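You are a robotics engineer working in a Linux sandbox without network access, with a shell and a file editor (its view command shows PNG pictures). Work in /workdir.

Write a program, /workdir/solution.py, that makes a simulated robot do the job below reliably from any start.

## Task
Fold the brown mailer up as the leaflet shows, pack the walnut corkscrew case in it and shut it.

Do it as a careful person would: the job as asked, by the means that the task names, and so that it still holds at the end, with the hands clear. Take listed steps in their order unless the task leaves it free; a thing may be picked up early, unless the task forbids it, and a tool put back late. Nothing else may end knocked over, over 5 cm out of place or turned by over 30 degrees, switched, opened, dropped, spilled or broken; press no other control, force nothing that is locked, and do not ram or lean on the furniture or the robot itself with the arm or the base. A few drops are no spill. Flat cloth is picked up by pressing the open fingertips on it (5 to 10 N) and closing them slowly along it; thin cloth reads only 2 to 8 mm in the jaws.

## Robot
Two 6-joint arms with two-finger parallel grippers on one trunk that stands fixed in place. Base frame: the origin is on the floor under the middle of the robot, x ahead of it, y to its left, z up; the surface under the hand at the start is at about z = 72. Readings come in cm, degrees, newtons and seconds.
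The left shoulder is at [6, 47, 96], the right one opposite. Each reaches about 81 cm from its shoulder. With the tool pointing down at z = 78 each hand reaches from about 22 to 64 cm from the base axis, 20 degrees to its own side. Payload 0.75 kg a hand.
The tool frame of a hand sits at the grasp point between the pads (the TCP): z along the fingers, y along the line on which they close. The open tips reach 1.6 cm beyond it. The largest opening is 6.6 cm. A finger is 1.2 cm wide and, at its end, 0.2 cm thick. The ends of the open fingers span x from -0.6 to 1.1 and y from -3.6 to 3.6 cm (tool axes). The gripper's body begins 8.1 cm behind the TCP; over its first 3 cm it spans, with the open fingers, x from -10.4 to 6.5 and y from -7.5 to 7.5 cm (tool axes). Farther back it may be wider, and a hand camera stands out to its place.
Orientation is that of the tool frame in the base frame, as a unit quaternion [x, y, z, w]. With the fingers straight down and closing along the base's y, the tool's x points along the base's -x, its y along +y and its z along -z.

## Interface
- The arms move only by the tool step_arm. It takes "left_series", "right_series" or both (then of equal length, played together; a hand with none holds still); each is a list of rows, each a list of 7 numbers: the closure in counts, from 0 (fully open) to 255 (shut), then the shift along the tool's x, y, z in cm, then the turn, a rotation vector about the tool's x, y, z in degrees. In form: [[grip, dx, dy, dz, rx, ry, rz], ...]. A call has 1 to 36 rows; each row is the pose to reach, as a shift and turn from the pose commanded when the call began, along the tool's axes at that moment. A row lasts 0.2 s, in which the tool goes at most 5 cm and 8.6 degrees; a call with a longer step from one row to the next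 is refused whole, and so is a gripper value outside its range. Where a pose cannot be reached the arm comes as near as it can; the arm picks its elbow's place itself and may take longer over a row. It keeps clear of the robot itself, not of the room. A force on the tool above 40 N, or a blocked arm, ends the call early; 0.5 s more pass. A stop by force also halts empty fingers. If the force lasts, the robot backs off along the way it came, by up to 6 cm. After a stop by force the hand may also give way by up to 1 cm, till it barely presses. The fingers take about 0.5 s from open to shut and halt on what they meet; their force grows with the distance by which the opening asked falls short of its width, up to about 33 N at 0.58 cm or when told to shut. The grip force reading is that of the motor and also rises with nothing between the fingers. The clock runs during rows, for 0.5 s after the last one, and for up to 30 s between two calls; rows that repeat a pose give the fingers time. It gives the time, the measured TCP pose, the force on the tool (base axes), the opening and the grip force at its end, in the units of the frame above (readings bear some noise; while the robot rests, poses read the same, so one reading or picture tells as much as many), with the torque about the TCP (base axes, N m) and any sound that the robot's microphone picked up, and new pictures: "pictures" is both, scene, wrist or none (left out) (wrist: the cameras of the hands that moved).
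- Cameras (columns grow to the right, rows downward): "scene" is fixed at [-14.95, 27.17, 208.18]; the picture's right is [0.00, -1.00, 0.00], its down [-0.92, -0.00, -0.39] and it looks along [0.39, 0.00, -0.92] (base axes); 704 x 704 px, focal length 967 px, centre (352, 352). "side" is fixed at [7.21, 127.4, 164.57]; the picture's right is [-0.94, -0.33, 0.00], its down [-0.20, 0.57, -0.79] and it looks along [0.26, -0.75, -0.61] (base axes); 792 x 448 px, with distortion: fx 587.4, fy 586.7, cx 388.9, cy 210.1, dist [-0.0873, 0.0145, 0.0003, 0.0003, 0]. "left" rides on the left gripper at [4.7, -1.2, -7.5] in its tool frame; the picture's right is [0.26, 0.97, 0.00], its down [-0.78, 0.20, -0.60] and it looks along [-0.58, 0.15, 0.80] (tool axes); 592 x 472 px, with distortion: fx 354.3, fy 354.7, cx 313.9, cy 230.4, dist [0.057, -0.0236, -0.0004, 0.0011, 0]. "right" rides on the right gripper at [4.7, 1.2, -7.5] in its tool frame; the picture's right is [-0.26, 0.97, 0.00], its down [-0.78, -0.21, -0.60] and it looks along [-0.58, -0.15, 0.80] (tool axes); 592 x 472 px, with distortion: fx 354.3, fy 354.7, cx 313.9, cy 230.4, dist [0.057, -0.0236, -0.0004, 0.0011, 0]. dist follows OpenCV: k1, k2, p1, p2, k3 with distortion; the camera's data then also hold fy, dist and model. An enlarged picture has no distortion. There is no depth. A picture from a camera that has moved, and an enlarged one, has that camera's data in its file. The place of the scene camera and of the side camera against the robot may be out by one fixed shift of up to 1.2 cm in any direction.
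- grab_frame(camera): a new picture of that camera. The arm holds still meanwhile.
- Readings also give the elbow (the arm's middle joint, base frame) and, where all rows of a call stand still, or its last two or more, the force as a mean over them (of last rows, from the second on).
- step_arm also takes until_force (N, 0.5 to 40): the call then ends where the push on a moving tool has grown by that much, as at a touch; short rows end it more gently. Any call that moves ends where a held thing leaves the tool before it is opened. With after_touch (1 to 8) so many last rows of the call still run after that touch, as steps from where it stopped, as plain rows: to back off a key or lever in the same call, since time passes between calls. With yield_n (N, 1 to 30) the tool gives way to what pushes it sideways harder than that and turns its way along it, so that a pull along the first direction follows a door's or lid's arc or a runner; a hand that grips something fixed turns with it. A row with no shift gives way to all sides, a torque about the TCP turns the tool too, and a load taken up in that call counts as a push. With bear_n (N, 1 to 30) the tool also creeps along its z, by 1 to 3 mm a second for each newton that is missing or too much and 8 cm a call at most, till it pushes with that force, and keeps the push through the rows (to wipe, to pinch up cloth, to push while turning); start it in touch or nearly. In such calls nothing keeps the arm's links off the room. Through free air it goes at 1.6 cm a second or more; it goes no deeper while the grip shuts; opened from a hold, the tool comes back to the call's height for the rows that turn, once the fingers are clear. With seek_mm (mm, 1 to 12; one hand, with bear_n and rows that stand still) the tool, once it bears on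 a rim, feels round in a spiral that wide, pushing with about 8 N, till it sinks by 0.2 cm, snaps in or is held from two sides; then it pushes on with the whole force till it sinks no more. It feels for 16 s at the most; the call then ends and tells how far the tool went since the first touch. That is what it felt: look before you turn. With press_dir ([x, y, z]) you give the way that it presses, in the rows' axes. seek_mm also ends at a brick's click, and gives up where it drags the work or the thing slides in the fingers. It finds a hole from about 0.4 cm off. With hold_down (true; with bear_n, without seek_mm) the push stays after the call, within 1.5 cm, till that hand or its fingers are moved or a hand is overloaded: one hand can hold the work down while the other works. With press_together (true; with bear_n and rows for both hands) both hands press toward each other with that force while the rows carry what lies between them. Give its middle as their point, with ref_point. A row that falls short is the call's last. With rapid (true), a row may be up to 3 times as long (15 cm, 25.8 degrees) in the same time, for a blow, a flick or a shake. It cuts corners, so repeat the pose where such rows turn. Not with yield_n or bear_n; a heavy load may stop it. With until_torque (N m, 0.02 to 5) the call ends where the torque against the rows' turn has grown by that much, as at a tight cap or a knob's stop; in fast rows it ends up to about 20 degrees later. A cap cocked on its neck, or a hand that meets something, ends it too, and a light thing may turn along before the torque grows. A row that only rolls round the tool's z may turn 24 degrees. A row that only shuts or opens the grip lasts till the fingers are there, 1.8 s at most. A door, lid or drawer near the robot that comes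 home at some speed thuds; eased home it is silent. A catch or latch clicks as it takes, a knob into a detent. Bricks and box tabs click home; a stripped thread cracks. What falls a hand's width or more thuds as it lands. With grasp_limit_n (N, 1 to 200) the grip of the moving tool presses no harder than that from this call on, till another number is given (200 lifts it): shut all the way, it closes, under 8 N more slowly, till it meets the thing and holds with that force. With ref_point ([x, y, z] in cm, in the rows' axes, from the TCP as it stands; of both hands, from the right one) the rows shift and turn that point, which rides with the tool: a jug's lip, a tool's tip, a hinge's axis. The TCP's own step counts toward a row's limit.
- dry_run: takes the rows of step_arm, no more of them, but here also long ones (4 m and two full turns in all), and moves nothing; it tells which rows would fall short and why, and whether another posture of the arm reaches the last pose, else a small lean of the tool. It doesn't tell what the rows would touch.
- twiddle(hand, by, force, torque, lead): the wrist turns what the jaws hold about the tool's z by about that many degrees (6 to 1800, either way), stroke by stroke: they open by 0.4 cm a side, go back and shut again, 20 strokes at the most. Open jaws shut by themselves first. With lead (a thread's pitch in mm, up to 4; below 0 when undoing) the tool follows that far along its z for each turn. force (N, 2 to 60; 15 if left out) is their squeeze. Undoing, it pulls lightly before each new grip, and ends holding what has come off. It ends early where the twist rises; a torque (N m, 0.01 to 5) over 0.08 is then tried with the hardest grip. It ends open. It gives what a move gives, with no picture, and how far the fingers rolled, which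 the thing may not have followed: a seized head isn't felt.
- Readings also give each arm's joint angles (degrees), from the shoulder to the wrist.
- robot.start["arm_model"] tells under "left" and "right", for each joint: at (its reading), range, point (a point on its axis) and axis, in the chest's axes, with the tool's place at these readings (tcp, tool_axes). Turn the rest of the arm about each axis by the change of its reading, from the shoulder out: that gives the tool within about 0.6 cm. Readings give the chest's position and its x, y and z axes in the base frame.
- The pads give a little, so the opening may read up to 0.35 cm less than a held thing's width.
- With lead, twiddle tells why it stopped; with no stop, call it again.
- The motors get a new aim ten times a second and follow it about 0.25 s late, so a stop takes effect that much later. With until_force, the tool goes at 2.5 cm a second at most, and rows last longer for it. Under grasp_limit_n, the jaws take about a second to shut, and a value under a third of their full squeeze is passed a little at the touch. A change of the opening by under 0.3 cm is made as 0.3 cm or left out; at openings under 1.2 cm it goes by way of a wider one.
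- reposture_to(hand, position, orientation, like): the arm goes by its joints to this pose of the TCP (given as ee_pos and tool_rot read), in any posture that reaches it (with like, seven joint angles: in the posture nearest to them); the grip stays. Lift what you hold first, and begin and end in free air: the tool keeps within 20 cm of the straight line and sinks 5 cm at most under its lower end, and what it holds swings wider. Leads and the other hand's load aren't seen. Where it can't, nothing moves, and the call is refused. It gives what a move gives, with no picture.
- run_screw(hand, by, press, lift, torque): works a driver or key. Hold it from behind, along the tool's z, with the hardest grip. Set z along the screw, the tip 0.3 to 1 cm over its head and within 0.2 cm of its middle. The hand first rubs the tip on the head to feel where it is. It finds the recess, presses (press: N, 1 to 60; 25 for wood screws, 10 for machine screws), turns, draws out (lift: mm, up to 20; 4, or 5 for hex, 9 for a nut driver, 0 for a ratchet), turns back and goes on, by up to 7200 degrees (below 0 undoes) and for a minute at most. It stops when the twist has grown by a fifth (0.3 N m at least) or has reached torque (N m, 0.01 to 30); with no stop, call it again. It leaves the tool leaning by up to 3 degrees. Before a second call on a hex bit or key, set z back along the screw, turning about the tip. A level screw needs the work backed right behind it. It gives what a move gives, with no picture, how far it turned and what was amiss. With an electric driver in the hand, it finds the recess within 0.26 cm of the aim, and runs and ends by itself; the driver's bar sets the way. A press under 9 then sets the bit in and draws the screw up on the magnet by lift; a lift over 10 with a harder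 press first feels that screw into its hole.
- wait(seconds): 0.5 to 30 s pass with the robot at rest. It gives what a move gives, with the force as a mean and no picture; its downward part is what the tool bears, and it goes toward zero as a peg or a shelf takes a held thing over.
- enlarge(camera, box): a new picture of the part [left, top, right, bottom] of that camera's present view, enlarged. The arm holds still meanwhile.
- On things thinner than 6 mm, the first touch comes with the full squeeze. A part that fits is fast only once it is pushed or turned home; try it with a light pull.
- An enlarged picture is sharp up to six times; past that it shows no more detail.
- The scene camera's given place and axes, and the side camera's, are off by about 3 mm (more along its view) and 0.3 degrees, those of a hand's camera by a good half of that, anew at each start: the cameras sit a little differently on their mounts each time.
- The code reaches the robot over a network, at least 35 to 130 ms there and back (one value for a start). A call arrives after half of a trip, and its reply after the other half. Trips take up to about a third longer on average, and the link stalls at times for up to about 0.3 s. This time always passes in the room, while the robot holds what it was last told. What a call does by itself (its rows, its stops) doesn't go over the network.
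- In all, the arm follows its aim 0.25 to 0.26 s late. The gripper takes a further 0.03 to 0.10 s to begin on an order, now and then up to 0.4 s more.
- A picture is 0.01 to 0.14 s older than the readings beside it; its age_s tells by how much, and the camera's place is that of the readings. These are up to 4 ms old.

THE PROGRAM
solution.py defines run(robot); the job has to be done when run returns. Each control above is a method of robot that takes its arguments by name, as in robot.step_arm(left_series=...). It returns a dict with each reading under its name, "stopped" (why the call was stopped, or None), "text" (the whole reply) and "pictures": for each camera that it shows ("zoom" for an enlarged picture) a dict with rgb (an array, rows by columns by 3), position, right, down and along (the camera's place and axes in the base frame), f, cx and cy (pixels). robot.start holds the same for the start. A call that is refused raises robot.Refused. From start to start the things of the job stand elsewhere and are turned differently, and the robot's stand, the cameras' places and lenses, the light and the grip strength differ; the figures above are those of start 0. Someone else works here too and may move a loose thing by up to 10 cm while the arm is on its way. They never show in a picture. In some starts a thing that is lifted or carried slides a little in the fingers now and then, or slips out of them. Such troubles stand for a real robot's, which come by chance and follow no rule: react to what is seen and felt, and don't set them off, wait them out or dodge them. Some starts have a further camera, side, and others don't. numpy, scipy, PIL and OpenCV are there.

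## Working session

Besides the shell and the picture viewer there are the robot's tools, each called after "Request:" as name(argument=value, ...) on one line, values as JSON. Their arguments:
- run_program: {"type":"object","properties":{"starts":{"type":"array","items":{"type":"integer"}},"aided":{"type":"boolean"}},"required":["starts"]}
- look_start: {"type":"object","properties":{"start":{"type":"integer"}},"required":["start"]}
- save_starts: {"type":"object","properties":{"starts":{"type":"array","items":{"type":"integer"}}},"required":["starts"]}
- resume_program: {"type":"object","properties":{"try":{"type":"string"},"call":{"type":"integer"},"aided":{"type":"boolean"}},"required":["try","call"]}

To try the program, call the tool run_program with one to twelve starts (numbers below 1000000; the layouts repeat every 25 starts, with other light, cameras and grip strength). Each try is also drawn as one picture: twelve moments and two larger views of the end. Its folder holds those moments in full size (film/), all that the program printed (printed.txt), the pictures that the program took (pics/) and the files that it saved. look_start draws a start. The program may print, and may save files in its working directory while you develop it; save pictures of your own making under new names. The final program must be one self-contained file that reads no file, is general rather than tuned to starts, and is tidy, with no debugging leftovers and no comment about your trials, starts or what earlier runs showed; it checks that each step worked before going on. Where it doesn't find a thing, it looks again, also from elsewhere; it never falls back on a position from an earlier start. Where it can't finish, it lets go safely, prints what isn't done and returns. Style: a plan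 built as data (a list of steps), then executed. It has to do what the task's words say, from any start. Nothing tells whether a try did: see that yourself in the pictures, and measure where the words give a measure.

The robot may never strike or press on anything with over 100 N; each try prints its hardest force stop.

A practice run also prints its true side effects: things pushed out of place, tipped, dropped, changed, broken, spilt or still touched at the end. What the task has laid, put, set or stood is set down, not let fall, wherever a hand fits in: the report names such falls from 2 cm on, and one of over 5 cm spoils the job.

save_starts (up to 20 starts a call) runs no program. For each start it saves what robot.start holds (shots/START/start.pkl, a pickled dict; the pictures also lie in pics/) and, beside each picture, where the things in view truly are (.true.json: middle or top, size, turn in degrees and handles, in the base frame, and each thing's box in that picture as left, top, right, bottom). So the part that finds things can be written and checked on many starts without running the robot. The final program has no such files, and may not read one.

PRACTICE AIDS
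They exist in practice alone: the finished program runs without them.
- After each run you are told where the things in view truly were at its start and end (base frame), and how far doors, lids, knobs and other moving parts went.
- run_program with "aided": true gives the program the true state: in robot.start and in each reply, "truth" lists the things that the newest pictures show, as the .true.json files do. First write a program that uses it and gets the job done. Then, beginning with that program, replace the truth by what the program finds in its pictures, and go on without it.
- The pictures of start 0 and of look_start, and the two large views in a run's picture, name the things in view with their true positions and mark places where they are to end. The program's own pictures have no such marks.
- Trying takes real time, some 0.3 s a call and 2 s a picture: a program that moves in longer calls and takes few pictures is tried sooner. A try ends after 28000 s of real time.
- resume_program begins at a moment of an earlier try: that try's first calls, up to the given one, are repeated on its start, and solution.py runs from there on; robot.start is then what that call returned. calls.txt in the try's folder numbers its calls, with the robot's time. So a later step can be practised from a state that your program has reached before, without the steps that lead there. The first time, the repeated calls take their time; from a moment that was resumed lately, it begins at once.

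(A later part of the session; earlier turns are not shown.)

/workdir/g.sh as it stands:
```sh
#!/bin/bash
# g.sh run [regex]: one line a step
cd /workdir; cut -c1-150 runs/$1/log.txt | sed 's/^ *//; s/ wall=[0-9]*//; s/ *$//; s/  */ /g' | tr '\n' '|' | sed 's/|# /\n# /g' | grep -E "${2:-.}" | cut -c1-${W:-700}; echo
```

Request:
run_program(starts=[5,8,11,12,14,16,20,21], aided=true)

```text
start 5: the program ran to its end; ended at 245 s after 155 calls; force stops 8, the hardest at 40 N; side effects: none; picture: runs/074_start5/film.png
truly, at the start (base frame, cm): brown mailer middle [26.6, 11.9, 72.1], turned -83.0 degrees; walnut corkscrew case middle [42.8, -10.9, 73.4], turned 38.0 degrees; brown mailer inside top [27.0, 11.9, 72.3], turned -83.0 degrees; brown mailer left lid wing middle [40.3, 23.1, 72.1], turned to 0.0 degrees (shut 90.0, open 0.0); brown mailer left back ear middle [32.6, 23.4, 72.1], turned to 0.0 degrees (shut 90.0, open 0.0); brown mailer lid middle [41.4, 13.7, 72.1], turned to -0.0 degrees (shut 90.0, open 0.0); brown mailer tuck flap middle [48.4, 14.6, 72.1], turned to 0.0 degrees (shut 90.0, open 0.0); brown mailer right inner wall middle [28.7, -4.6, 72.1], turned to 0.0 degrees (shut 90.0, open 0.0); brown mailer back wall middle [34.1, 12.8, 72.1], turned to -0.0 degrees (shut 90.0, open 0.0); brown mailer right wall top middle [28.3, -2.0, 72.1], turned to 0.0 degrees (shut 90.0, open 0.0); brown mailer right back ear middle [35.3, 2.2, 72.1], turned to 0.0 degrees (shut 90.0, open 0.0); brown mailer right outer wall middle [28.0, 0.7, 72.1], turned to -0.0 degrees (shut 90.0, open 0.0); brown mailer left outer wall middle [25.2, 23.0, 72.1], turned to -0.0 degrees (shut 90.0, open 0.0); brown mailer left wall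 top middle [24.8, 25.7, 72.1], turned to -0.0 degrees (shut 90.0, open 0.0); brown mailer left inner wall middle [24.5, 28.4, 72.1], turned to 0.0 degrees (shut 90.0, open 0.0); brown mailer right lid wing middle [42.7, 4.4, 72.1], turned to 0.0 degrees (shut 90.0, open 0.0)
truly, at the end (base frame, cm): brown mailer middle [26.4, 7.1, 72.2], turned -84.0 degrees; walnut corkscrew case middle [61.4, -19.2, 73.4], turned 0.0 degrees; brown mailer inside top [26.8, 7.2, 72.3], turned -84.0 degrees; brown mailer left inner wall middle [24.8, 23.7, 72.2], turned to -0.0 degrees (shut 90.0, open 0.0); brown mailer left wall top middle [25.1, 21.0, 72.2], turned to 1.1 degrees (shut 90.0, open 0.0); brown mailer left back ear middle [32.8, 18.5, 72.2], turned to 0.4 degrees (shut 90.0, open 0.0); brown mailer left outer wall middle [25.3, 18.3, 72.2], turned to -0.0 degrees (shut 90.0, open 0.0); brown mailer left lid wing middle [40.5, 18.0, 72.2], turned to 0.2 degrees (shut 90.0, open 0.0); grooved oak batten middle [43.0, 59.0, 81.1], turned -90.0 degrees; brown mailer left front ear middle [18.0, 17.0, 72.2], turned to 0.4 degrees (shut 90.0, open 0.0); brown mailer right inner wall middle [28.1, -9.4, 72.2], turned to -0.0 degrees (shut 90.0, open 0.0); grooved oak batten middle [50.0, 59.0, 81.1], turned -90.0 degrees; brown mailer back wall middle [34.0, 7.9, 72.2], turned to 0.0 degrees (shut 90.0, open 0.0); brown mailer right wall top middle [27.8, -6.8, 72.2], turned to 0.9 degrees (shut 90.0, open 0.0); oval beech biscuit middle [29.3, 61.6, 73.7], turned -90.0 degrees; brown mailer lid middle [41.3, 8.6, 72.2], turned to -0.0 degrees (shut 90.0, open 0.0)
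truly, parts that move: brown mailer left lid wing turns from 90 (shut) to 0 (open) degrees: 0 at the start, 0 to 0.2 on the way, 0.2 at the end; brown mailer left back ear turns from 90 (shut) to 0 (open) degrees: 0 at the start, 0 to 0.4 on the way, 0.4 at the end; brown mailer lid turns from 90 (shut) to 0 (open) degrees: -0 at the start, -0 to -0 on the way, -0 at the end; brown mailer tuck flap turns from 90 (shut) to 0 (open) degrees: 0 at the start, 0 to 0 on the way, -0 at the end; brown mailer right inner wall turns from 90 (shut) to 0 (open) degrees: 0 at the start, 0 to 0 on the way, -0 at the end; brown mailer back wall turns from 90 (shut) to 0 (open) degrees: -0 at the start, -0 to 0.1 on the way, 0 at the end; brown mailer right wall top turns from 90 (shut) to 0 (open) degrees: 0 at the start, 0 to 0.9 on the way, 0.9 at the end; brown mailer right back ear turns from 90 (shut) to 0 (open) degrees: 0 at the start, 0 to 0.4 on the way, 0.4 at the end
set the mailer square for the front wall: stopped in row 7 (left hand): the force on the tool passed its limit at 40 N (the readings are from after the stop); the commanded pose is now the measured one
set the mailer square for the front wall: stopped in row 7 (left hand): the force on the tool passed its limit at 40 N (the readings are from after the stop); the commanded pose is now the measured one
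set the mailer square for the front wall: stopped in row 8 (left hand): the force on the tool passed its limit at 40 N (the readings are from after the stop); the commanded pose is now the measured one
set the mailer square for the front wall: stopped in row 7 (left hand): the force on the tool passed its limit at 40 N (the readings are from after the stop); the commanded pose is now the measured one
set the mailer square for the front wall: stopped in row 7 (left hand): the force on the tool passed its limit at 40 N (the readings are from after the stop); the commanded pose is now the measured one
set the mailer square for the front wall: stopped in row 7 (left hand): the force on the tool passed its limit at 40 N (the readings are from after the stop); the commanded pose is now the measured one
set the mailer square for the front wall: stopped in row 7 (left hand): the force on the tool passed its limit at 40 N (the readings are from after the stop); the commanded pose is now the measured one
set the mailer square for the front wall: stopped in row 6 (left hand): the force on the tool passed its limit at 40 N (the readings are from after the stop); the commanded pose is now the measured one

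start 8: the program ran to its end; ended at 876 s after 462 calls; force stops 0; side effects: none; picture: runs/074_start8/film.png
truly, at the start (base frame, cm): brown mailer middle [38.2, 11.8, 72.1], turned -90.0 degrees; walnut corkscrew case middle [39.7, -17.5, 73.4], turned -24.0 degrees; brown mailer inside top [38.6, 11.8, 72.3], turned -90.0 degrees; brown mailer left outer wall middle [38.2, 23.0, 72.1], turned to -0.0 degrees (shut 90.0, open 0.0); brown mailer left wall top middle [38.2, 25.8, 72.1], turned to -0.0 degrees (shut 90.0, open 0.0); brown mailer left front ear middle [30.8, 22.5, 72.1], turned to -0.0 degrees (shut 90.0, open 0.0); brown mailer left inner wall middle [38.2, 28.4, 72.1], turned to 0.0 degrees (shut 90.0, open 0.0); brown mailer left back ear middle [45.6, 22.5, 72.1], turned to 0.0 degrees (shut 90.0, open 0.0); brown mailer front wall middle [30.7, 11.8, 72.1], turned to 0.0 degrees (shut 90.0, open 0.0); brown mailer right inner wall middle [38.2, -4.9, 72.1], turned to 0.0 degrees (shut 90.0, open 0.0); brown mailer back wall middle [45.8, 11.8, 72.1], turned to -0.0 degrees (shut 90.0, open 0.0); brown mailer right wall top middle [38.2, -2.2, 72.1], turned to 0.0 degrees (shut 90.0, open 0.0); brown mailer right front ear middle [30.8, 1.1, 72.1], turned to -0.0 degrees (shut 90.0, open 0.0); brown mailer right outer wall middle [38.2, 0.5, 72.1], turned to -0.0 degrees (shut 90.0, open 0.0); brown mailer left lid wing middle [53.3, 21.2, 72.1], turned to 0.0 degrees (shut 90.0, open 0.0); brown mailer lid middle [53.2, 11.8, 72.1], turned to -0.0 degrees (shut 90.0, open 0.0)
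truly, at the end (base frame, cm): brown mailer middle [39.2, 2.4, 72.1], turned -87.0 degrees; walnut corkscrew case middle [39.5, 2.3, 73.7], turned 92.0 degrees; brown mailer inside top [39.6, 2.5, 72.3], turned -87.0 degrees; grooved oak batten middle [48.0, 54.0, 81.1], turned -90.0 degrees; brown mailer left wall top middle [38.8, 10.9, 77.0], turned to 81.1 degrees (shut 90.0, open 0.0); brown mailer left front ear middle [35.9, 10.8, 74.4], turned to 90.0 degrees (shut 90.0, open 0.0); oval beech biscuit middle [34.3, 56.6, 73.7], turned -90.0 degrees; brown mailer left outer wall middle [38.8, 11.3, 74.6], turned to 89.5 degrees (shut 90.0, open 0.0); brown mailer left inner wall middle [38.8, 10.6, 74.7], turned to 98.0 degrees (shut 90.0, open 0.0); brown mailer left lid wing middle [38.9, 9.9, 75.0], turned to 98.1 degrees (shut 90.0, open 0.0); oval beech biscuit middle [38.7, 56.6, 73.7], turned -90.0 degrees; brown mailer right wall top middle [39.6, -6.1, 77.0], turned to 80.9 degrees (shut 90.0, open 0.0); brown mailer left back ear middle [41.7, 11.0, 74.4], turned to 90.1 degrees (shut 90.0, open 0.0); brown mailer right front ear middle [36.7, -6.2, 74.4], turned to 89.4 degrees (shut 90.0, open 0.0); oval beech biscuit middle [43.1, 56.6, 73.7], turned -90.0 degrees; grooved oak batten middle [55.0, 54.0, 81.1], turned -90.0 degrees
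truly, parts that move: brown mailer left outer wall turns from 90 (shut) to 0 (open) degrees: -0 at the start, -0 to 91.4 on the way, 89.5 at the end; brown mailer left wall top turns from 90 (shut) to 0 (open) degrees: -0 at the start, -0.3 to 98.5 on the way, 81.1 at the end; brown mailer left front ear turns from 90 (shut) to 0 (open) degrees: -0 at the start, -22.5 to 167.5 on the way, 90 at the end; brown mailer left inner wall turns from 90 (shut) to 0 (open) degrees: 0 at the start, -1.6 to 108.6 on the way, 98 at the end; brown mailer left back ear turns from 90 (shut) to 0 (open) degrees: 0 at the start, -35.4 to 163.2 on the way, 90.1 at the end; brown mailer front wall turns from 90 (shut) to 0 (open) degrees: 0 at the start, 0 to 144.1 on the way, 89.4 at the end; brown mailer right inner wall turns from 90 (shut) to 0 (open) degrees: 0 at the start, 0 to 109.7 on the way, 98.1 at the end; brown mailer back wall turns from 90 (shut) to 0 (open) degrees: -0 at the start, -0 to 150.3 on the way, 91.1 at the end

start 11: the program ran to its end; ended at 960 s after 495 calls; force stops 0; side effects: none; picture: runs/074_start11/film.png
truly, at the start (base frame, cm): brown mailer middle [36.6, 15.6, 72.1], turned -62.0 degrees; walnut corkscrew case middle [55.6, -7.8, 73.4], turned -121.0 degrees; brown mailer inside top [37.0, 15.7, 72.3], turned -62.0 degrees; brown mailer left lid wing middle [45.5, 30.9, 72.1], turned to 0.0 degrees (shut 90.0, open 0.0); brown mailer left back ear middle [38.1, 28.5, 72.1], turned to 0.0 degrees (shut 90.0, open 0.0); brown mailer right front ear middle [35.1, 2.6, 72.1], turned to -0.0 degrees (shut 90.0, open 0.0); brown mailer lid middle [49.8, 22.6, 72.1], turned to -0.0 degrees (shut 90.0, open 0.0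); brown mailer tuck flap middle [56.0, 25.9, 72.1], turned to 0.0 degrees (shut 90.0, open 0.0); brown mailer back wall middle [43.3, 19.1, 72.1], turned to -0.0 degrees (shut 90.0, open 0.0); brown mailer left wall top middle [30.1, 27.9, 72.1], turned to -0.0 degrees (shut 90.0, open 0.0); brown mailer left outer wall middle [31.3, 25.5, 72.1], turned to -0.0 degrees (shut 90.0, open 0.0); brown mailer left inner wall middle [28.8, 30.2, 72.1], turned to 0.0 degrees (shut 90.0, open 0.0); brown mailer right wall top middle [43.2, 3.2, 72.1], turned to 0.0 degrees (shut 90.0, open 0.0); brown mailer front wall middle [30.0, 12.0, 72.1], turned to 0.0 degrees (shut 90.0, open 0.0); brown mailer right outer wall middle [41.9, 5.6, 72.1], turned to -0.0 degrees (shut 90.0, open 0.0); brown mailer right inner wall middle [44.5, 0.9, 72.1], turned to 0.0 degrees (shut 90.0, open 0.0)
truly, at the end (base frame, cm): brown mailer middle [39.8, 2.1, 72.1], turned -89.0 degrees; walnut corkscrew case middle [40.2, 1.7, 73.7], turned -89.0 degrees; brown mailer inside top [40.2, 2.1, 72.3], turned -89.0 degrees; brown mailer left wall top middle [39.6, 10.7, 77.0], turned to 81.4 degrees (shut 90.0, open 0.0); brown mailer left front ear middle [36.7, 10.6, 74.4], turned to 89.4 degrees (shut 90.0, open 0.0); brown mailer left outer wall middle [39.6, 11.0, 74.6], turned to 89.5 degrees (shut 90.0, open 0.0); brown mailer right wall top middle [40.0, -6.4, 77.0], turned to 82.1 degrees (shut 90.0, open 0.0); brown mailer left inner wall middle [39.6, 10.3, 74.7], turned to 97.6 degrees (shut 90.0, open 0.0); brown mailer left lid wing middle [39.7, 9.6, 75.0], turned to 98.2 degrees (shut 90.0, open 0.0); brown mailer right front ear middle [37.1, -6.4, 74.4], turned to 89.4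 degrees (shut 90.0, open 0.0); brown mailer left back ear middle [42.5, 10.7, 74.4], turned to 89.4 degrees (shut 90.0, open 0.0); brown mailer right outer wall middle [40.0, -6.7, 74.6], turned to 89.5 degrees (shut 90.0, open 0.0); brown mailer right inner wall middle [40.0, -6.0, 74.7], turned to 96.9 degrees (shut 90.0, open 0.0); brown mailer right lid wing middle [40.0, -5.4, 75.0], turned to 95.7 degrees (shut 90.0, open 0.0); brown mailer right back ear middle [42.9, -6.3, 74.4], turned to 89.4 degrees (shut 90.0, open 0.0); grooved oak batten middle [48.0, 64.0, 81.1], turned -90.0 degrees
truly, parts that move: brown mailer left lid wing turns from 90 (shut) to 0 (open) degrees: 0 at the start, -0.8 to 172 on the way, 98.2 at the end; brown mailer left back ear turns from 90 (shut) to 0 (open) degrees: 0 at the start, -31.9 to 157.2 on the way, 89.4 at the end; brown mailer right front ear turns from 90 (shut) to 0 (open) degrees: -0 at the start, -30.7 to 158.9 on the way, 89.4 at the end; brown mailer lid turns from 90 (shut) to 0 (open) degrees: -0 at the start, -10.9 to 91.5 on the way, 91.5 at the end; brown mailer tuck flap turns from 90 (shut) to 0 (open) degrees: 0 at the start, -3.3 to 119.2 on the way, 87.9 at the end; brown mailer back wall turns from 90 (shut) to 0 (open) degrees: -0 at the start, -0 to 149.4 on the way, 91.1 at the end; brown mailer left wall top turns from 90 (shut) to 0 (open) degrees: -0 at the start, -0 to 99 on the way, 81.4 at the end; brown mailer left outer wall turns from 90 (shut) to 0 (open) degrees: -0 at the start, -0 to 90.7 on the way, 89.5 at the end

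start 12: the program ran to its end; ended at 998 s after 558 calls; force stops 1, the hardest at 40 N; side effects: none; picture: runs/074_start12/film.png
truly, at the start (base frame, cm): brown mailer middle [28.3, 13.0, 72.1], turned -50.0 degrees; walnut corkscrew case middle [43.9, -9.5, 73.4], turned 173.0 degrees; brown mailer inside top [28.6, 13.3, 72.3], turned -50.0 degrees; brown mailer right inner wall middle [39.0, 0.2, 72.1], turned to 0.0 degrees (shut 90.0, open 0.0); brown mailer right wall top middle [37.3, 2.3, 72.1], turned to 0.0 degrees (shut 90.0, open 0.0); brown mailer right front ear middle [29.5, 0.0, 72.1], turned to -0.0 degrees (shut 90.0, open 0.0); brown mailer right outer wall middle [35.5, 4.4, 72.1], turned to -0.0 degrees (shut 90.0, open 0.0); brown mailer right back ear middle [40.8, 9.6, 72.1], turned to 0.0 degrees (shut 90.0, open 0.0); brown mailer left lid wing middle [33.8, 29.9, 72.1], turned to 0.0 degrees (shut 90.0, open 0.0); brown mailer lid middle [39.7, 22.6, 72.1], turned to -0.0 degrees (shut 90.0, open 0.0); brown mailer back wall middle [34.1, 17.9, 72.1], turned to -0.0 degrees (shut 90.0, open 0.0); brown mailer left back ear middle [27.1, 26.0, 72.1], turned to 0.0 degrees (shut 90.0, open 0.0); brown mailer front wall middle [22.5, 8.2, 72.1], turned to 0.0 degrees (shut 90.0, open 0.0); brown mailer tuck flap middle [45.1, 27.1, 72.1], turned to 0.0 degrees (shut 90.0, open 0.0); brown mailer left outer wall middle [21.1, 21.6, 72.1], turned to -0.0 degrees (shut 90.0, open 0.0); brown mailer left wall top middle [19.3, 23.7, 72.1], turned to -0.0 degrees (shut 90.0, open 0.0)
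truly, at the end (base frame, cm): brown mailer middle [41.0, 1.3, 72.1], turned -89.0 degrees; walnut corkscrew case middle [41.5, 0.9, 73.7], turned -90.0 degrees; brown mailer inside top [41.4, 1.4, 72.3], turned -89.0 degrees; grooved oak batten middle [38.0, 54.0, 81.1], turned -90.0 degrees; grooved oak batten middle [45.0, 54.0, 81.1], turned -90.0 degrees; brown mailer left wall top middle [40.8, 9.9, 77.0], turned to 82.1 degrees (shut 90.0, open 0.0); oval beech biscuit middle [28.7, 56.6, 73.7], turned -90.0 degrees; oval beech biscuit middle [33.1, 56.6, 73.7], turned -90.0 degrees; brown mailer left front ear middle [37.9, 9.8, 74.4], turned to 89.5 degrees (shut 90.0, open 0.0); oval beech biscuit middle [24.3, 56.6, 73.7], turned -90.0 degrees; brown mailer left outer wall middle [40.8, 10.2, 74.6], turned to 89.5 degrees (shut 90.0, open 0.0); brown mailer left inner wall middle [40.8, 9.5, 74.7], turned to 97.0 degrees (shut 90.0, open 0.0); oval beech biscuit middle [19.9, 56.6, 73.7], turned -90.0 degrees; brown mailer left lid wing middle [40.9, 8.8, 75.0], turned to 97.8 degrees (shut 90.0, open 0.0); brown mailer right wall top middle [41.2, -7.2, 77.0], turned to 82.1 degrees (shut 90.0, open 0.0); brown mailer left back ear middle [43.7, 9.9, 74.4], turned to 89.4 degrees (shut 90.0, open 0.0)
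truly, parts that move: brown mailer right inner wall turns from 90 (shut) to 0 (open) degrees: 0 at the start, 0 to 109.8 on the way, 97 at the end; brown mailer right wall top turns from 90 (shut) to 0 (open) degrees: 0 at the start, -0.8 to 98.7 on the way, 82.1 at the end; brown mailer right front ear turns from 90 (shut) to 0 (open) degrees: -0 at the start, -27 to 164.9 on the way, 89.4 at the end; brown mailer right outer wall turns from 90 (shut) to 0 (open) degrees: -0 at the start, -0.4 to 90.7 on the way, 89.5 at the end; brown mailer right back ear turns from 90 (shut) to 0 (open) degrees: 0 at the start, -33.7 to 152.9 on the way, 89.4 at the end; brown mailer left lid wing turns from 90 (shut) to 0 (open) degrees: 0 at the start, -0.8 to 172 on the way, 97.8 at the end; brown mailer lid turns from 90 (shut) to 0 (open) degrees: -0 at the start, -8.8 to 91.5 on the way, 91.5 at the end; brown mailer back wall turns from 90 (shut) to 0 (open) degrees: -0 at the start, -0 to 149.8 on the way, 91.1 at the end
set the mailer square for the front wall: stopped in row 8 (left hand): the force on the tool passed its limit at 40 N (the readings are from after the stop); the commanded pose is now the measured one

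start 14: the program ran to its end; ended at 1087 s after 615 calls; force stops 2, the hardest at 40 N; side effects: none; picture: runs/074_start14/film.png
truly, at the start (base frame, cm): brown mailer middle [26.0, 4.4, 72.1], turned -92.0 degrees; walnut corkscrew case middle [53.1, -17.3, 73.4], turned 91.0 degrees; brown mailer inside top [26.4, 4.4, 72.3], turned -92.0 degrees; brown mailer left back ear middle [33.9, 14.8, 72.1], turned to 0.0 degrees (shut 90.0, open 0.0); brown mailer back wall middle [33.6, 4.1, 72.1], turned to -0.0 degrees (shut 90.0, open 0.0); brown mailer left lid wing middle [41.5, 13.2, 72.1], turned to 0.0 degrees (shut 90.0, open 0.0); brown mailer left outer wall middle [26.5, 15.6, 72.1], turned to -0.0 degrees (shut 90.0, open 0.0); brown mailer lid middle [40.9, 3.8, 72.1], turned to -0.0 degrees (shut 90.0, open 0.0); brown mailer left wall top middle [26.6, 18.4, 72.1], turned to -0.0 degrees (shut 90.0, open 0.0); brown mailer left inner wall middle [26.7, 21.0, 72.1], turned to 0.0 degrees (shut 90.0, open 0.0); brown mailer tuck flap middle [48.0, 3.4, 72.1], turned to 0.0 degrees (shut 90.0, open 0.0); brown mailer left front ear middle [19.0, 15.4, 72.1], turned to -0.0 degrees (shut 90.0, open 0.0); brown mailer front wall middle [18.5, 4.7, 72.1], turned to 0.0 degrees (shut 90.0, open 0.0); brown mailer right back ear middle [33.0, -6.6, 72.1], turned to 0.0 degrees (shut 90.0, open 0.0); brown mailer right lid wing middle [40.7, -5.6, 72.1], turned to 0.0 degrees (shut 90.0, open 0.0); brown mailer right inner wall middle [25.3, -12.2, 72.1], turned to 0.0 degrees (shut 90.0, open 0.0)
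truly, at the end (base frame, cm): brown mailer middle [40.2, 2.4, 72.1], turned -89.0 degrees; walnut corkscrew case middle [40.6, 2.4, 73.7], turned 89.0 degrees; brown mailer inside top [40.6, 2.4, 72.3], turned -89.0 degrees; grooved oak batten middle [43.0, 54.0, 81.1], turned -90.0 degrees; grooved oak batten middle [50.0, 54.0, 81.1], turned -90.0 degrees; brown mailer left wall top middle [40.1, 10.9, 77.0], turned to 83.6 degrees (shut 90.0, open 0.0); oval beech biscuit middle [29.3, 56.6, 73.7], turned -90.0 degrees; oval beech biscuit middle [24.9, 56.6, 73.7], turned -90.0 degrees; oval beech biscuit middle [33.7, 56.6, 73.7], turned -90.0 degrees; brown mailer left front ear middle [37.1, 10.9, 74.4], turned to 89.5 degrees (shut 90.0, open 0.0); brown mailer left outer wall middle [40.1, 11.2, 74.6], turned to 89.4 degrees (shut 90.0, open 0.0); oval beech biscuit middle [38.1, 56.6, 73.7], turned -90.0 degrees; brown mailer left inner wall middle [40.1, 10.5, 74.7], turned to 95.5 degrees (shut 90.0, open 0.0); brown mailer left lid wing middle [40.1, 9.9, 75.0], turned to 98.0 degrees (shut 90.0, open 0.0); brown mailer right wall top middle [40.4, -6.1, 77.0], turned to 82.5 degrees (shut 90.0, open 0.0); brown mailer left back ear middle [43.0, 10.9, 74.4], turned to 89.4 degrees (shut 90.0, open 0.0)
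truly, parts that move: brown mailer left back ear turns from 90 (shut) to 0 (open) degrees: 0 at the start, -30.9 to 160.4 on the way, 89.4 at the end; brown mailer back wall turns from 90 (shut) to 0 (open) degrees: -0 at the start, -0 to 149.1 on the way, 91.2 at the end; brown mailer left lid wing turns from 90 (shut) to 0 (open) degrees: 0 at the start, -0.9 to 172 on the way, 98 at the end; brown mailer left outer wall turns from 90 (shut) to 0 (open) degrees: -0 at the start, -0.2 to 90.7 on the way, 89.4 at the end; brown mailer lid turns from 90 (shut) to 0 (open) degrees: -0 at the start, -8.3 to 91.2 on the way, 91.2 at the end; brown mailer left wall top turns from 90 (shut) to 0 (open) degrees: -0 at the start, -0 to 98.8 on the way, 83.6 at the end; brown mailer left inner wall turns from 90 (shut) to 0 (open) degrees: 0 at the start, 0 to 109.8 on the way, 95.5 at the end; brown mailer tuck flap turns from 90 (shut) to 0 (open) degrees: 0 at the start, -2.7 to 121.4 on the way, 88.3 at the end
move the case out of the way of the front wall: the jaws did not close on the case
set the mailer square for the front wall: stopped in row 6 (left hand): the force on the tool passed its limit at 40 N (the readings are from after the stop); the commanded pose is now the measured one
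set the mailer square for the front wall: stopped in row 7 (left hand): the force on the tool passed its limit at 40 N (the readings are from after the stop); the commanded pose is now the measured one

start 16: the program ran to its end; ended at 889 s after 469 calls; force stops 0; side effects: none; picture: runs/074_start16/film.png
truly, at the start (base frame, cm): brown mailer middle [34.7, 10.4, 72.1], turned -79.0 degrees; walnut corkscrew case middle [50.5, -5.2, 73.4], turned 175.0 degrees; brown mailer inside top [35.1, 10.5, 72.3], turned -79.0 degrees; brown mailer left back ear middle [39.9, 22.3, 72.1], turned to 0.0 degrees (shut 90.0, open 0.0); brown mailer left inner wall middle [31.5, 26.7, 72.1], turned to 0.0 degrees (shut 90.0, open 0.0); brown mailer left wall top middle [32.0, 24.1, 72.1], turned to -0.0 degrees (shut 90.0, open 0.0); brown mailer left outer wall middle [32.5, 21.4, 72.1], turned to -0.0 degrees (shut 90.0, open 0.0); brown mailer left lid wing middle [47.7, 22.6, 72.1], turned to 0.0 degrees (shut 90.0, open 0.0); brown mailer right inner wall middle [37.9, -5.9, 72.1], turned to 0.0 degrees (shut 90.0, open 0.0); brown mailer right wall top middle [37.4, -3.3, 72.1], turned to 0.0 degrees (shut 90.0, open 0.0); brown mailer right front ear middle [29.5, -1.5, 72.1], turned to -0.0 degrees (shut 90.0, open 0.0); brown mailer left front ear middle [25.4, 19.5, 72.1], turned to -0.0 degrees (shut 90.0, open 0.0); brown mailer right outer wall middle [36.9, -0.6, 72.1], turned to -0.0 degrees (shut 90.0, open 0.0); brown mailer back wall middle [42.1, 11.9, 72.1], turned to -0.0 degrees (shut 90.0, open 0.0); brown mailer lid middle [49.4, 13.3, 72.1], turned to -0.0 degrees (shut 90.0, open 0.0); brown mailer right back ear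 middle [44.1, 1.3, 72.1], turned to 0.0 degrees (shut 90.0, open 0.0)
truly, at the end (base frame, cm): brown mailer middle [40.1, 1.4, 72.1], turned -90.0 degrees; walnut corkscrew case middle [40.5, 1.2, 73.7], turned -89.0 degrees; brown mailer inside top [40.5, 1.4, 72.3], turned -90.0 degrees; brown mailer left wall top middle [40.1, 10.0, 77.0], turned to 80.4 degrees (shut 90.0, open 0.0); grooved oak batten middle [43.0, 59.0, 81.1], turned -90.0 degrees; brown mailer left front ear middle [37.1, 9.9, 74.4], turned to 89.8 degrees (shut 90.0, open 0.0); brown mailer left outer wall middle [40.1, 10.3, 74.6], turned to 89.5 degrees (shut 90.0, open 0.0); brown mailer left inner wall middle [40.1, 9.6, 74.7], turned to 98.7 degrees (shut 90.0, open 0.0); brown mailer left lid wing middle [40.1, 8.9, 75.0], turned to 98.4 degrees (shut 90.0, open 0.0); brown mailer right wall top middle [40.2, -7.1, 77.0], turned to 81.1 degrees (shut 90.0, open 0.0); brown mailer left back ear middle [43.0, 10.0, 74.4], turned to 89.4 degrees (shut 90.0, open 0.0); brown mailer right front ear middle [37.2, -7.1, 74.4], turned to 89.4 degrees (shut 90.0, open 0.0); brown mailer right outer wall middle [40.2, -7.4, 74.6], turned to 89.5 degrees (shut 90.0, open 0.0); grooved oak batten middle [50.0, 59.0, 81.1], turned -90.0 degrees; brown mailer right inner wall middle [40.2, -6.7, 74.7], turned to 97.9 degrees (shut 90.0, open 0.0); brown mailer right lid wing middle [40.2, -6.1, 75.0], turned to 96.6 degrees (shut 90.0, open 0.0)
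truly, parts that move: brown mailer left back ear turns from 90 (shut) to 0 (open) degrees: 0 at the start, -35.2 to 154.8 on the way, 89.4 at the end; brown mailer left inner wall turns from 90 (shut) to 0 (open) degrees: 0 at the start, 0 to 107.3 on the way, 98.7 at the end; brown mailer left wall top turns from 90 (shut) to 0 (open) degrees: -0 at the start, -0 to 99 on the way, 80.4 at the end; brown mailer left outer wall turns from 90 (shut) to 0 (open) degrees: -0 at the start, -0 to 90.7 on the way, 89.5 at the end; brown mailer left lid wing turns from 90 (shut) to 0 (open) degrees: 0 at the start, -0.5 to 172 on the way, 98.4 at the end; brown mailer right inner wall turns from 90 (shut) to 0 (open) degrees: 0 at the start, 0 to 109.3 on the way, 97.9 at the end; brown mailer right wall top turns from 90 (shut) to 0 (open) degrees: 0 at the start, -0.9 to 98.6 on the way, 81.1 at the end; brown mailer right front ear turns from 90 (shut) to 0 (open) degrees: -0 at the start, -14.8 to 160.3 on the way, 89.4 at the end

start 20: the program ran to its end; ended at 896 s after 497 calls; force stops 0; side effects: none; picture: runs/074_start20/film.png
truly, at the start (base frame, cm): brown mailer middle [32.7, 11.6, 72.1], turned -111.0 degrees; walnut corkscrew case middle [49.4, -10.0, 73.4], turned -103.0 degrees; brown mailer inside top [33.1, 11.4, 72.3], turned -111.0 degrees; brown mailer left outer wall middle [36.7, 22.1, 72.1], turned to -0.0 degrees (shut 90.0, open 0.0); brown mailer left wall top middle [37.7, 24.7, 72.1], turned to -0.0 degrees (shut 90.0, open 0.0); brown mailer right back ear middle [35.8, -1.1, 72.1], turned to 0.0 degrees (shut 90.0, open 0.0); brown mailer left front ear middle [29.6, 24.2, 72.1], turned to -0.0 degrees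 (shut 90.0, open 0.0); brown mailer left inner wall middle [38.6, 27.1, 72.1], turned to 0.0 degrees (shut 90.0, open 0.0); brown mailer right wall top middle [27.7, -1.5, 72.1], turned to 0.0 degrees (shut 90.0, open 0.0); brown mailer right inner wall middle [26.8, -4.0, 72.1], turned to 0.0 degrees (shut 90.0, open 0.0); brown mailer right outer wall middle [28.7, 1.1, 72.1], turned to -0.0 degrees (shut 90.0, open 0.0); brown mailer right lid wing middle [43.4, -2.6, 72.1], turned to 0.0 degrees (shut 90.0, open 0.0); brown mailer left back ear middle [43.4, 18.9, 72.1], turned to 0.0 degrees (shut 90.0, open 0.0); brown mailer front wall middle [25.7, 14.3, 72.1], turned to 0.0 degrees (shut 90.0, open 0.0); brown mailer back wall middle [39.8, 8.9, 72.1], turned to -0.0 degrees (shut 90.0, open 0.0); brown mailer right front ear middle [22.0, 4.2, 72.1], turned to -0.0 degrees (shut 90.0, open 0.0)
truly, at the end (base frame, cm): brown mailer middle [39.9, 0.6, 72.1], turned -87.0 degrees; walnut corkscrew case middle [40.2, 0.6, 73.7], turned -88.0 degrees; brown mailer inside top [40.3, 0.7, 72.3], turned -87.0 degrees; brown mailer left wall top middle [39.5, 9.1, 77.0], turned to 84.0 degrees (shut 90.0, open 0.0); grooved oak batten middle [43.0, 59.0, 81.1], turned -90.0 degrees; brown mailer left front ear middle [36.5, 9.0, 74.4], turned to 89.4 degrees (shut 90.0, open 0.0); brown mailer left outer wall middle [39.4, 9.5, 74.6], turned to 89.4 degrees (shut 90.0, open 0.0); brown mailer left inner wall middle [39.5, 8.8, 74.7], turned to 95.0 degrees (shut 90.0, open 0.0); brown mailer left lid wing middle [39.5, 8.1, 75.0], turned to 98.1 degrees (shut 90.0, open 0.0); brown mailer right wall top middle [40.4, -7.9, 77.0], turned to 82.9 degrees (shut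 90.0, open 0.0); brown mailer left back ear middle [42.3, 9.3, 74.4], turned to 89.4 degrees (shut 90.0, open 0.0); brown mailer right front ear middle [37.4, -8.0, 74.4], turned to 89.4 degrees (shut 90.0, open 0.0); brown mailer right outer wall middle [40.4, -8.2, 74.6], turned to 89.4 degrees (shut 90.0, open 0.0); grooved oak batten middle [50.0, 59.0, 81.1], turned -90.0 degrees; brown mailer right inner wall middle [40.4, -7.5, 74.7], turned to 96.2 degrees (shut 90.0, open 0.0); brown mailer right lid wing middle [40.4, -6.8, 75.0], turned to 97.7 degrees (shut 90.0, open 0.0)
truly, parts that move: brown mailer left outer wall turns from 90 (shut) to 0 (open) degrees: -0 at the start, -0 to 91.4 on the way, 89.4 at the end; brown mailer left wall top turns from 90 (shut) to 0 (open) degrees: -0 at the start, -0 to 98.7 on the way, 84 at the end; brown mailer right back ear turns from 90 (shut) to 0 (open) degrees: 0 at the start, -30.2 to 153.6 on the way, 89.4 at the end; brown mailer left front ear turns from 90 (shut) to 0 (open) degrees: -0 at the start, -27.9 to 164.3 on the way, 89.4 at the end; brown mailer left inner wall turns from 90 (shut) to 0 (open) degrees: 0 at the start, 0 to 107.9 on the way, 95 at the end; brown mailer right wall top turns from 90 (shut) to 0 (open) degrees: 0 at the start, -0.8 to 97.8 on the way, 82.9 at the end; brown mailer right inner wall turns from 90 (shut) to 0 (open) degrees: 0 at the start, 0 to 110.1 on the way, 96.2 at the end; brown mailer right outer wall turns from 90 (shut) to 0 (open) degrees: -0 at the start, -0.4 to 90.8 on the way, 89.4 at the end

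start 21: the program ran to its end; ended at 914 s after 475 calls; force stops 0; side effects: none; picture: runs/074_start21/film.png
truly, at the start (base frame, cm): brown mailer middle [30.7, 8.2, 72.1], turned -58.0 degrees; walnut corkscrew case middle [46.4, -10.3, 73.4], turned -119.0 degrees; brown mailer inside top [31.0, 8.4, 72.3], turned -58.0 degrees; brown mailer left lid wing middle [38.4, 24.2, 72.1], turned to 0.0 degrees (shut 90.0, open 0.0); brown mailer left back ear middle [31.2, 21.2, 72.1], turned to 0.0 degrees (shut 90.0, open 0.0); brown mailer back wall middle [37.1, 12.2, 72.1], turned to -0.0 degrees (shut 90.0, open 0.0); brown mailer lid middle [43.3, 16.2, 72.1], turned to -0.0 degrees (shut 90.0, open 0.0); brown mailer right front ear middle [30.1, -4.8, 72.1], turned to -0.0 degrees (shut 90.0, open 0.0); brown mailer right inner wall middle [39.5, -5.9, 72.1], turned to 0.0 degrees (shut 90.0, open 0.0); brown mailer left outer wall middle [24.7, 17.7, 72.1], turned to -0.0 degrees (shut 90.0, open 0.0); brown mailer right wall top middle [38.1, -3.6, 72.1], turned to 0.0 degrees (shut 90.0, open 0.0); brown mailer tuck flap middle [49.3, 19.9, 72.1], turned to 0.0 degrees (shut 90.0, open 0.0); brown mailer left wall top middle [23.2, 20.0, 72.1], turned to -0.0 degrees (shut 90.0, open 0.0); brown mailer right outer wall middle [36.7, -1.3, 72.1], turned to -0.0 degrees (shut 90.0, open 0.0); brown mailer left inner wall middle [21.8, 22.3, 72.1], turned to -0.0 degrees (shut 90.0, open 0.0); brown mailer right lid wing middle [48.4, 8.3, 72.1], turned to 0.0 degrees (shut 90.0, open 0.0)
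truly, at the end (base frame, cm): brown mailer middle [39.7, 0.7, 72.1], turned -88.0 degrees; walnut corkscrew case middle [40.1, 0.5, 73.7], turned -89.0 degrees; brown mailer inside top [40.1, 0.7, 72.3], turned -88.0 degrees; brown mailer left wall top middle [39.5, 9.2, 77.0], turned to 81.5 degrees (shut 90.0, open 0.0); grooved oak batten middle [43.0, 59.0, 81.1], turned -90.0 degrees; brown mailer left front ear middle [36.5, 9.1, 74.4], turned to 89.5 degrees (shut 90.0, open 0.0); brown mailer right wall top middle [40.0, -7.8, 77.0], turned to 82.9 degrees (shut 90.0, open 0.0); brown mailer left outer wall middle [39.5, 9.6, 74.6], turned to 89.5 degrees (shut 90.0, open 0.0); brown mailer left inner wall middle [39.5, 8.9, 74.7], turned to 97.6 degrees (shut 90.0, open 0.0); brown mailer left lid wing middle [39.5, 8.2, 75.0], turned to 97.9 degrees (shut 90.0, open 0.0); brown mailer right front ear middle [37.1, -7.9, 74.4], turned to 89.4 degrees (shut 90.0, open 0.0); brown mailer left back ear middle [42.4, 9.3, 74.4], turned to 89.4 degrees (shut 90.0, open 0.0); brown mailer right outer wall middle [40.0, -8.1, 74.6], turned to 89.4 degrees (shut 90.0, open 0.0); brown mailer right inner wall middle [40.0, -7.4, 74.7], turned to 96.1 degrees (shut 90.0, open 0.0); brown mailer right lid wing middle [40.0, -6.7, 75.0], turned to 97.9 degrees (shut 90.0, open 0.0); grooved oak batten middle [50.0, 59.0, 81.1], turned -90.0 degrees
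truly, parts that move: brown mailer left lid wing turns from 90 (shut) to 0 (open) degrees: 0 at the start, -0.3 to 172 on the way, 97.9 at the end; brown mailer left back ear turns from 90 (shut) to 0 (open) degrees: 0 at the start, -30.5 to 155.8 on the way, 89.4 at the end; brown mailer back wall turns from 90 (shut) to 0 (open) degrees: -0 at the start, -0 to 149 on the way, 91.2 at the end; brown mailer lid turns from 90 (shut) to 0 (open) degrees: -0 at the start, -7.6 to 91.5 on the way, 91.3 at the end; brown mailer right front ear turns from 90 (shut) to 0 (open) degrees: -0 at the start, -31.8 to 165.8 on the way, 89.4 at the end; brown mailer right inner wall turns from 90 (shut) to 0 (open) degrees: 0 at the start, 0 to 109.7 on the way, 96.1 at the end; brown mailer left outer wall turns from 90 (shut) to 0 (open) degrees: -0 at the start, -0 to 91.3 on the way, 89.5 at the end; brown mailer right wall top turns from 90 (shut) to 0 (open) degrees: 0 at the start, -0.7 to 98.5 on the way, 82.9 at the end
```

```bash
cd /workdir; for s in 8 11 12 14 16 20 21; do echo "== $s: $(grep '^#' runs/074_start$s/log.txt | sed 's/^# //; s/  t=.*//' | sort | uniq -c | awk '$1>1' | sed 's/  */ /g' | tr '\n' ';') $(grep -E 'entered' runs/074_start$s/log.txt | sed 's/.*lid=/lid=/; s/@.*//' | tr '\n' ' ') $(tail -1 runs/074_start$s/log.txt)"; done; W=260 ./g.sh 074_start5 'square' | head -3; W=130 ./g.sh 074_start14 'square for the front|case out'
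```

```text
== 8:  2 set the mailer square for the ears and side walls; lid=76 tuck=121   LEFT [] t=876 wall=1255
== 11:  2 set the mailer square for the ears and side walls; 2 set the mailer square for the lid; lid=80 tuck=116   LEFT [] t=959 wall=1269
== 12:  2 raise the front wall; 2 set the mailer square for the ears and side walls; 2 set the mailer square for the front wall; 2 set the mailer square for the lid; lid=81 tuck=113   LEFT [] t=997 wall=1357
== 14:  2 pack the case; 2 raise the front wall; 2 set the mailer square for the ears and side walls; 4 set the mailer square for the front wall; 3 set the mailer square for the lid; lid=75 tuck=115   LEFT [] t=1086 wall=1540
== 16:  2 set the mailer square for the ears and side walls; 2 set the mailer square for the lid; lid=76 tuck=124   LEFT [] t=889 wall=1267
== 20:  2 set the mailer square for the ears and side walls; lid=82 tuck=107   LEFT [] t=896 wall=1222
== 21:  2 set the mailer square for the ears and side walls; 2 set the mailer square for the front wall; lid=75 tuck=129   LEFT [] t=913 wall=1290
# set the mailer square for the front wall t=56 call=49|TXT stopped in row 7 (left hand): the force on the tool passed its limit at 40 N (the readings are from after the stop); the commanded pose is n|FAIL <run_path>.Failed: stopped in row 7 (left hand): the f
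# set the mailer square for the front wall t=80 call=62|TXT stopped in row 7 (left hand): the force on the tool passed its limit at 40 N (the readings are from after the stop); the commanded pose is n|FAIL <run_path>.Failed: stopped in row 7 (left hand): the f
# set the mailer square for the front wall t=104 call=75|TXT stopped in row 8 (left hand): the force on the tool passed its limit at 40 N (the readings are from after the stop); the commanded pose is n|FAIL <run_path>.Failed: stopped in row 8 (left hand): the 
# move the case out of the way of the front wall t=39 call=47|took R(-0.2 0.3 -0.1) g0.0 F3 @26.0,4.4 -92|FAIL <run_path>.Failed: 
# set the mailer square for the front wall t=52 call=59|TXT stopped in row 6 (left hand): the force on the tool passed its limit a
# set the mailer square for the front wall t=74 call=74|TXT stopped in row 7 (left hand): the force on the tool passed its limit a
# set the mailer square for the front wall t=96 call=89|=> @39.8,5.1 -89
# set the mailer square for the front wall t=117 call=101|=> @38.1,5.2 -89
```

```bash
cd /workdir && for s in 12 14 8 11 16 20 21; do W=330 ./g.sh 074_start$s 'raise the front' | sed 's/# raise the front wall//; s/H([^)]*)//g; s/ @[0-9.,-]* -[0-9]*//g' | grep .; done; W=400 ./g.sh 074_start14 'pack the case|case out'; for s in 11 14 16; do W=150 ./g.sh 074_start$s 'square for the (lid|ears)'|sed 's/# set the mailer square for//' | grep .; done
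```

```text
 t=164 call=141|held R(0.3 0.2 -0.0) g6.6 F18|lifted L(-0.0 0.3 -0.1) g6.6 F16 F22 F=9|rolled L(-0.3 3.5 1.0) g6.6 F9 F22|half L(0.1 2.0 0.6) g5.8 F8 F19|over L(-0.2 0.6 -0.1) g3.2 F12 F22 
 t=218 call=163|held R(0.3 0.1 -0.1) g6.6 F21|lifted L(-0.1 0.2 -0.3) g6.6 F18 F20 F=6|rolled L(-0.2 0.1 -0.5) g6.6 F20 F20 F=7|half L(0.4 0.4 0.2) g6.0 F10 F21 F=60|over L(0.6 0.1 0.6) g3.1 F20 H(0.8 0.1 -
 t=204 call=173|held R(0.2 0.2 -0.0) g6.6 F21|lifted L(-0.9 3.0 0.4) g6.5 F8 F19|rolled L(-0.3 2.9 0.8) g6.5 F9 F20|half L(-0.0 1.7 0.3) g5.8 F9 F19|over L(-0.2 0.3 -0.3) g3.2 F10 F20 @37.
 t=257 call=195|held R(0.4 0.2 -0.0) g6.6 F18|lifted L(0.0 0.3 -0.1) g6.6 F16 F21 F=8|rolled L(-0.1 0.1 -0.3) g6.6 F21 F21 F=8|half L(0.4 -0.1 -0.1) g6.0 F9 F20 F=50|over L(0.2 0.2 0.5) g3.0 F27 H(0.8 0.2 -0
 t=106 call=81|held R(0.2 0.1 -0.1) g6.6 F16|lifted L(-0.4 0.4 -0.3) g6.6 F15 F19 F=6|rolled L(-0.5 0.4 -0.4) g6.6 F24 F18 F=7|half L(0.1 -0.1 -0.3) g6.0 F13 F20 F=43|over L(0.2 0.1 0.3) g3.0 F23 H(0.5 -0
 t=149 call=114|held R(0.3 0.1 -0.1) g6.6 F17|lifted L(-0.2 0.4 -0.3) g6.6 F16 F17 F=7|rolled L(-0.2 0.4 -0.3) g6.6 F25 F19 F=9|half L(0.3 0.3 0.0) g6.0 F11 F20 F=54|over L(0.0 0.3 0.5) g3.2 F26 H(0.8 0.2 -
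 t=106 call=81|held R(0.3 0.2 -0.0) g6.6 F16|lifted L(-0.2 0.5 -0.2) g6.6 F16 F20 F=7|rolled L(-0.3 0.5 -0.3) g6.6 F18 F19 F=8|half L(0.6 0.1 0.1) g6.0 F12 F19 F=45|over L(0.2 0.3 0.4) g3.1 F20 H(0.5 -0.0
 t=142 call=121|held R(0.2 0.1 -0.0) g6.6 F18|lifted L(-0.3 0.3 -0.3) g6.6 F16 F17 F=7|rolled L(-0.3 0.3 -0.4) g6.6 F24 F19 F=7|half L(0.0 -0.5 -0.4) g6.1 F15 F22 F=42|over L(0.3 0.1 0.6) g2.9 F24 H(0.7 0.2 
 t=132 call=99|held R(0.3 0.1 -0.1) g6.6 F17|lifted L(-0.3 0.3 -0.3) g6.6 F16 F19 F=8|rolled L(-0.4 0.3 -0.5) g6.6 F20 F21 F=8|half L(0.2 0.5 0.2) g5.9 F11 F21 F=58|over L(-0.0 0.3 0.3) g2.9 F22 H(0.6 0.1 
# move the case out of the way of the front wall t=39 call=47|took R(-0.2 0.3 -0.1) g0.0 F3 @26.0,4.4 -92|FAIL <run_path>.Failed: the jaws did not close on the case|=> @26.0,4.4 -92 ([62.7, -19.5, 73.4], 96.0, 0)
# pack the case t=817 call=476|=> @38.0,2.5 -88 ([56.8, -19.0, 73.4], 98.0, 0)
# pack the case t=832 call=486|took R(-0.0 0.1 0.2) g4.7 F8 @38.0,2.5 -88|above R(0.3 -0.3 -0.1) g4.7 F17 @38.0,2.5 -88|in R(0.0 0.4 0.2) g4.7 F18 lid=1 @38.1,2.5 -88|down R(-0.0 0.4 0.0) g4.7 F20 lid=-7 @38.1,2.5 -88|open R(0.0 0.5 0.0) g5.6 F1 lid=-8 @37.9,2.5 -88|off lid=-2 @38.0,2.4 -87|=> lid=-2 @38.0,2.4 -87 ([38.4, 2.5, 73.7], 92.0, 0)

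 the ears and side walls t=315 call=184|gripped R(-0.1 0.1 -0.1) g0.2 F13 F=89 @34.1,5.3 -84|=> F=88 @37.4,3.3 -89
 the ears and side walls t=658 call=346|gripped R(-0.2 0.0 0.0) g0.2 F15 @38.9,3.6 -84 t2|=> @37.2,3.3 -88
 the lid t=746 call=396|gripped R(-0.2 0.2 0.0) g0.2 F16 @37.9,3.1 -83|=> @39.0,2.4 -89 ([39.3, 2.0, 73.7], -90.0, 0)
 the lid t=881 call=461|=> @39.7,2.1 -90 ([40.0, 1.7, 73.7], -90.0, 0)
 the ears and side walls t=419 call=272|gripped R(-0.2 0.1 0.0) g0.2 F15 F=89 @34.5,4.9 -82|=> F=89 @38.3,2.7 -89
 the ears and side walls t=711 call=421|gripped R(0.0 0.1 0.1) g0.2 F12 @39.4,3.7 -86 t1|=> @38.0,2.9 -88
 the lid t=856 call=502|gripped R(-0.1 0.2 0.3) g0.2 F17 @38.0,2.2 -86|=> @39.2,2.1 -89 ([39.5, 2.2, 73.7], 91.0, 0)
 the lid t=908 call=532|gripped L(0.2 0.2 0.1) g0.2 F14 @39.0,2.4 -91 t1|=> @39.7,1.8 -91 ([40.1, 1.8, 73.7], 88.0, 0)
 the lid t=1008 call=581|=> @40.1,2.4 -90 ([40.5, 2.4, 73.7], 89.0, 0)
 the ears and side walls t=266 call=154|gripped R(-0.0 0.1 -0.2) g0.2 F12 F=88 @34.4,4.3 -83|=> F=84 @37.6,2.5 -88
 the ears and side walls t=514 call=276|gripped R(-0.2 0.0 0.1) g0.2 F12 F=88 @39.1,3.2 -88|=> @38.0,2.0 -89
 the lid t=713 call=386|gripped L(-0.0 -0.0 -0.1) g0.2 F11 @38.2,1.6 -88|=> @39.7,1.5 -91 ([40.1, 1.3, 73.7], -90.0, 0)
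 the lid t=812 call=435|=> @40.1,1.4 -90
```

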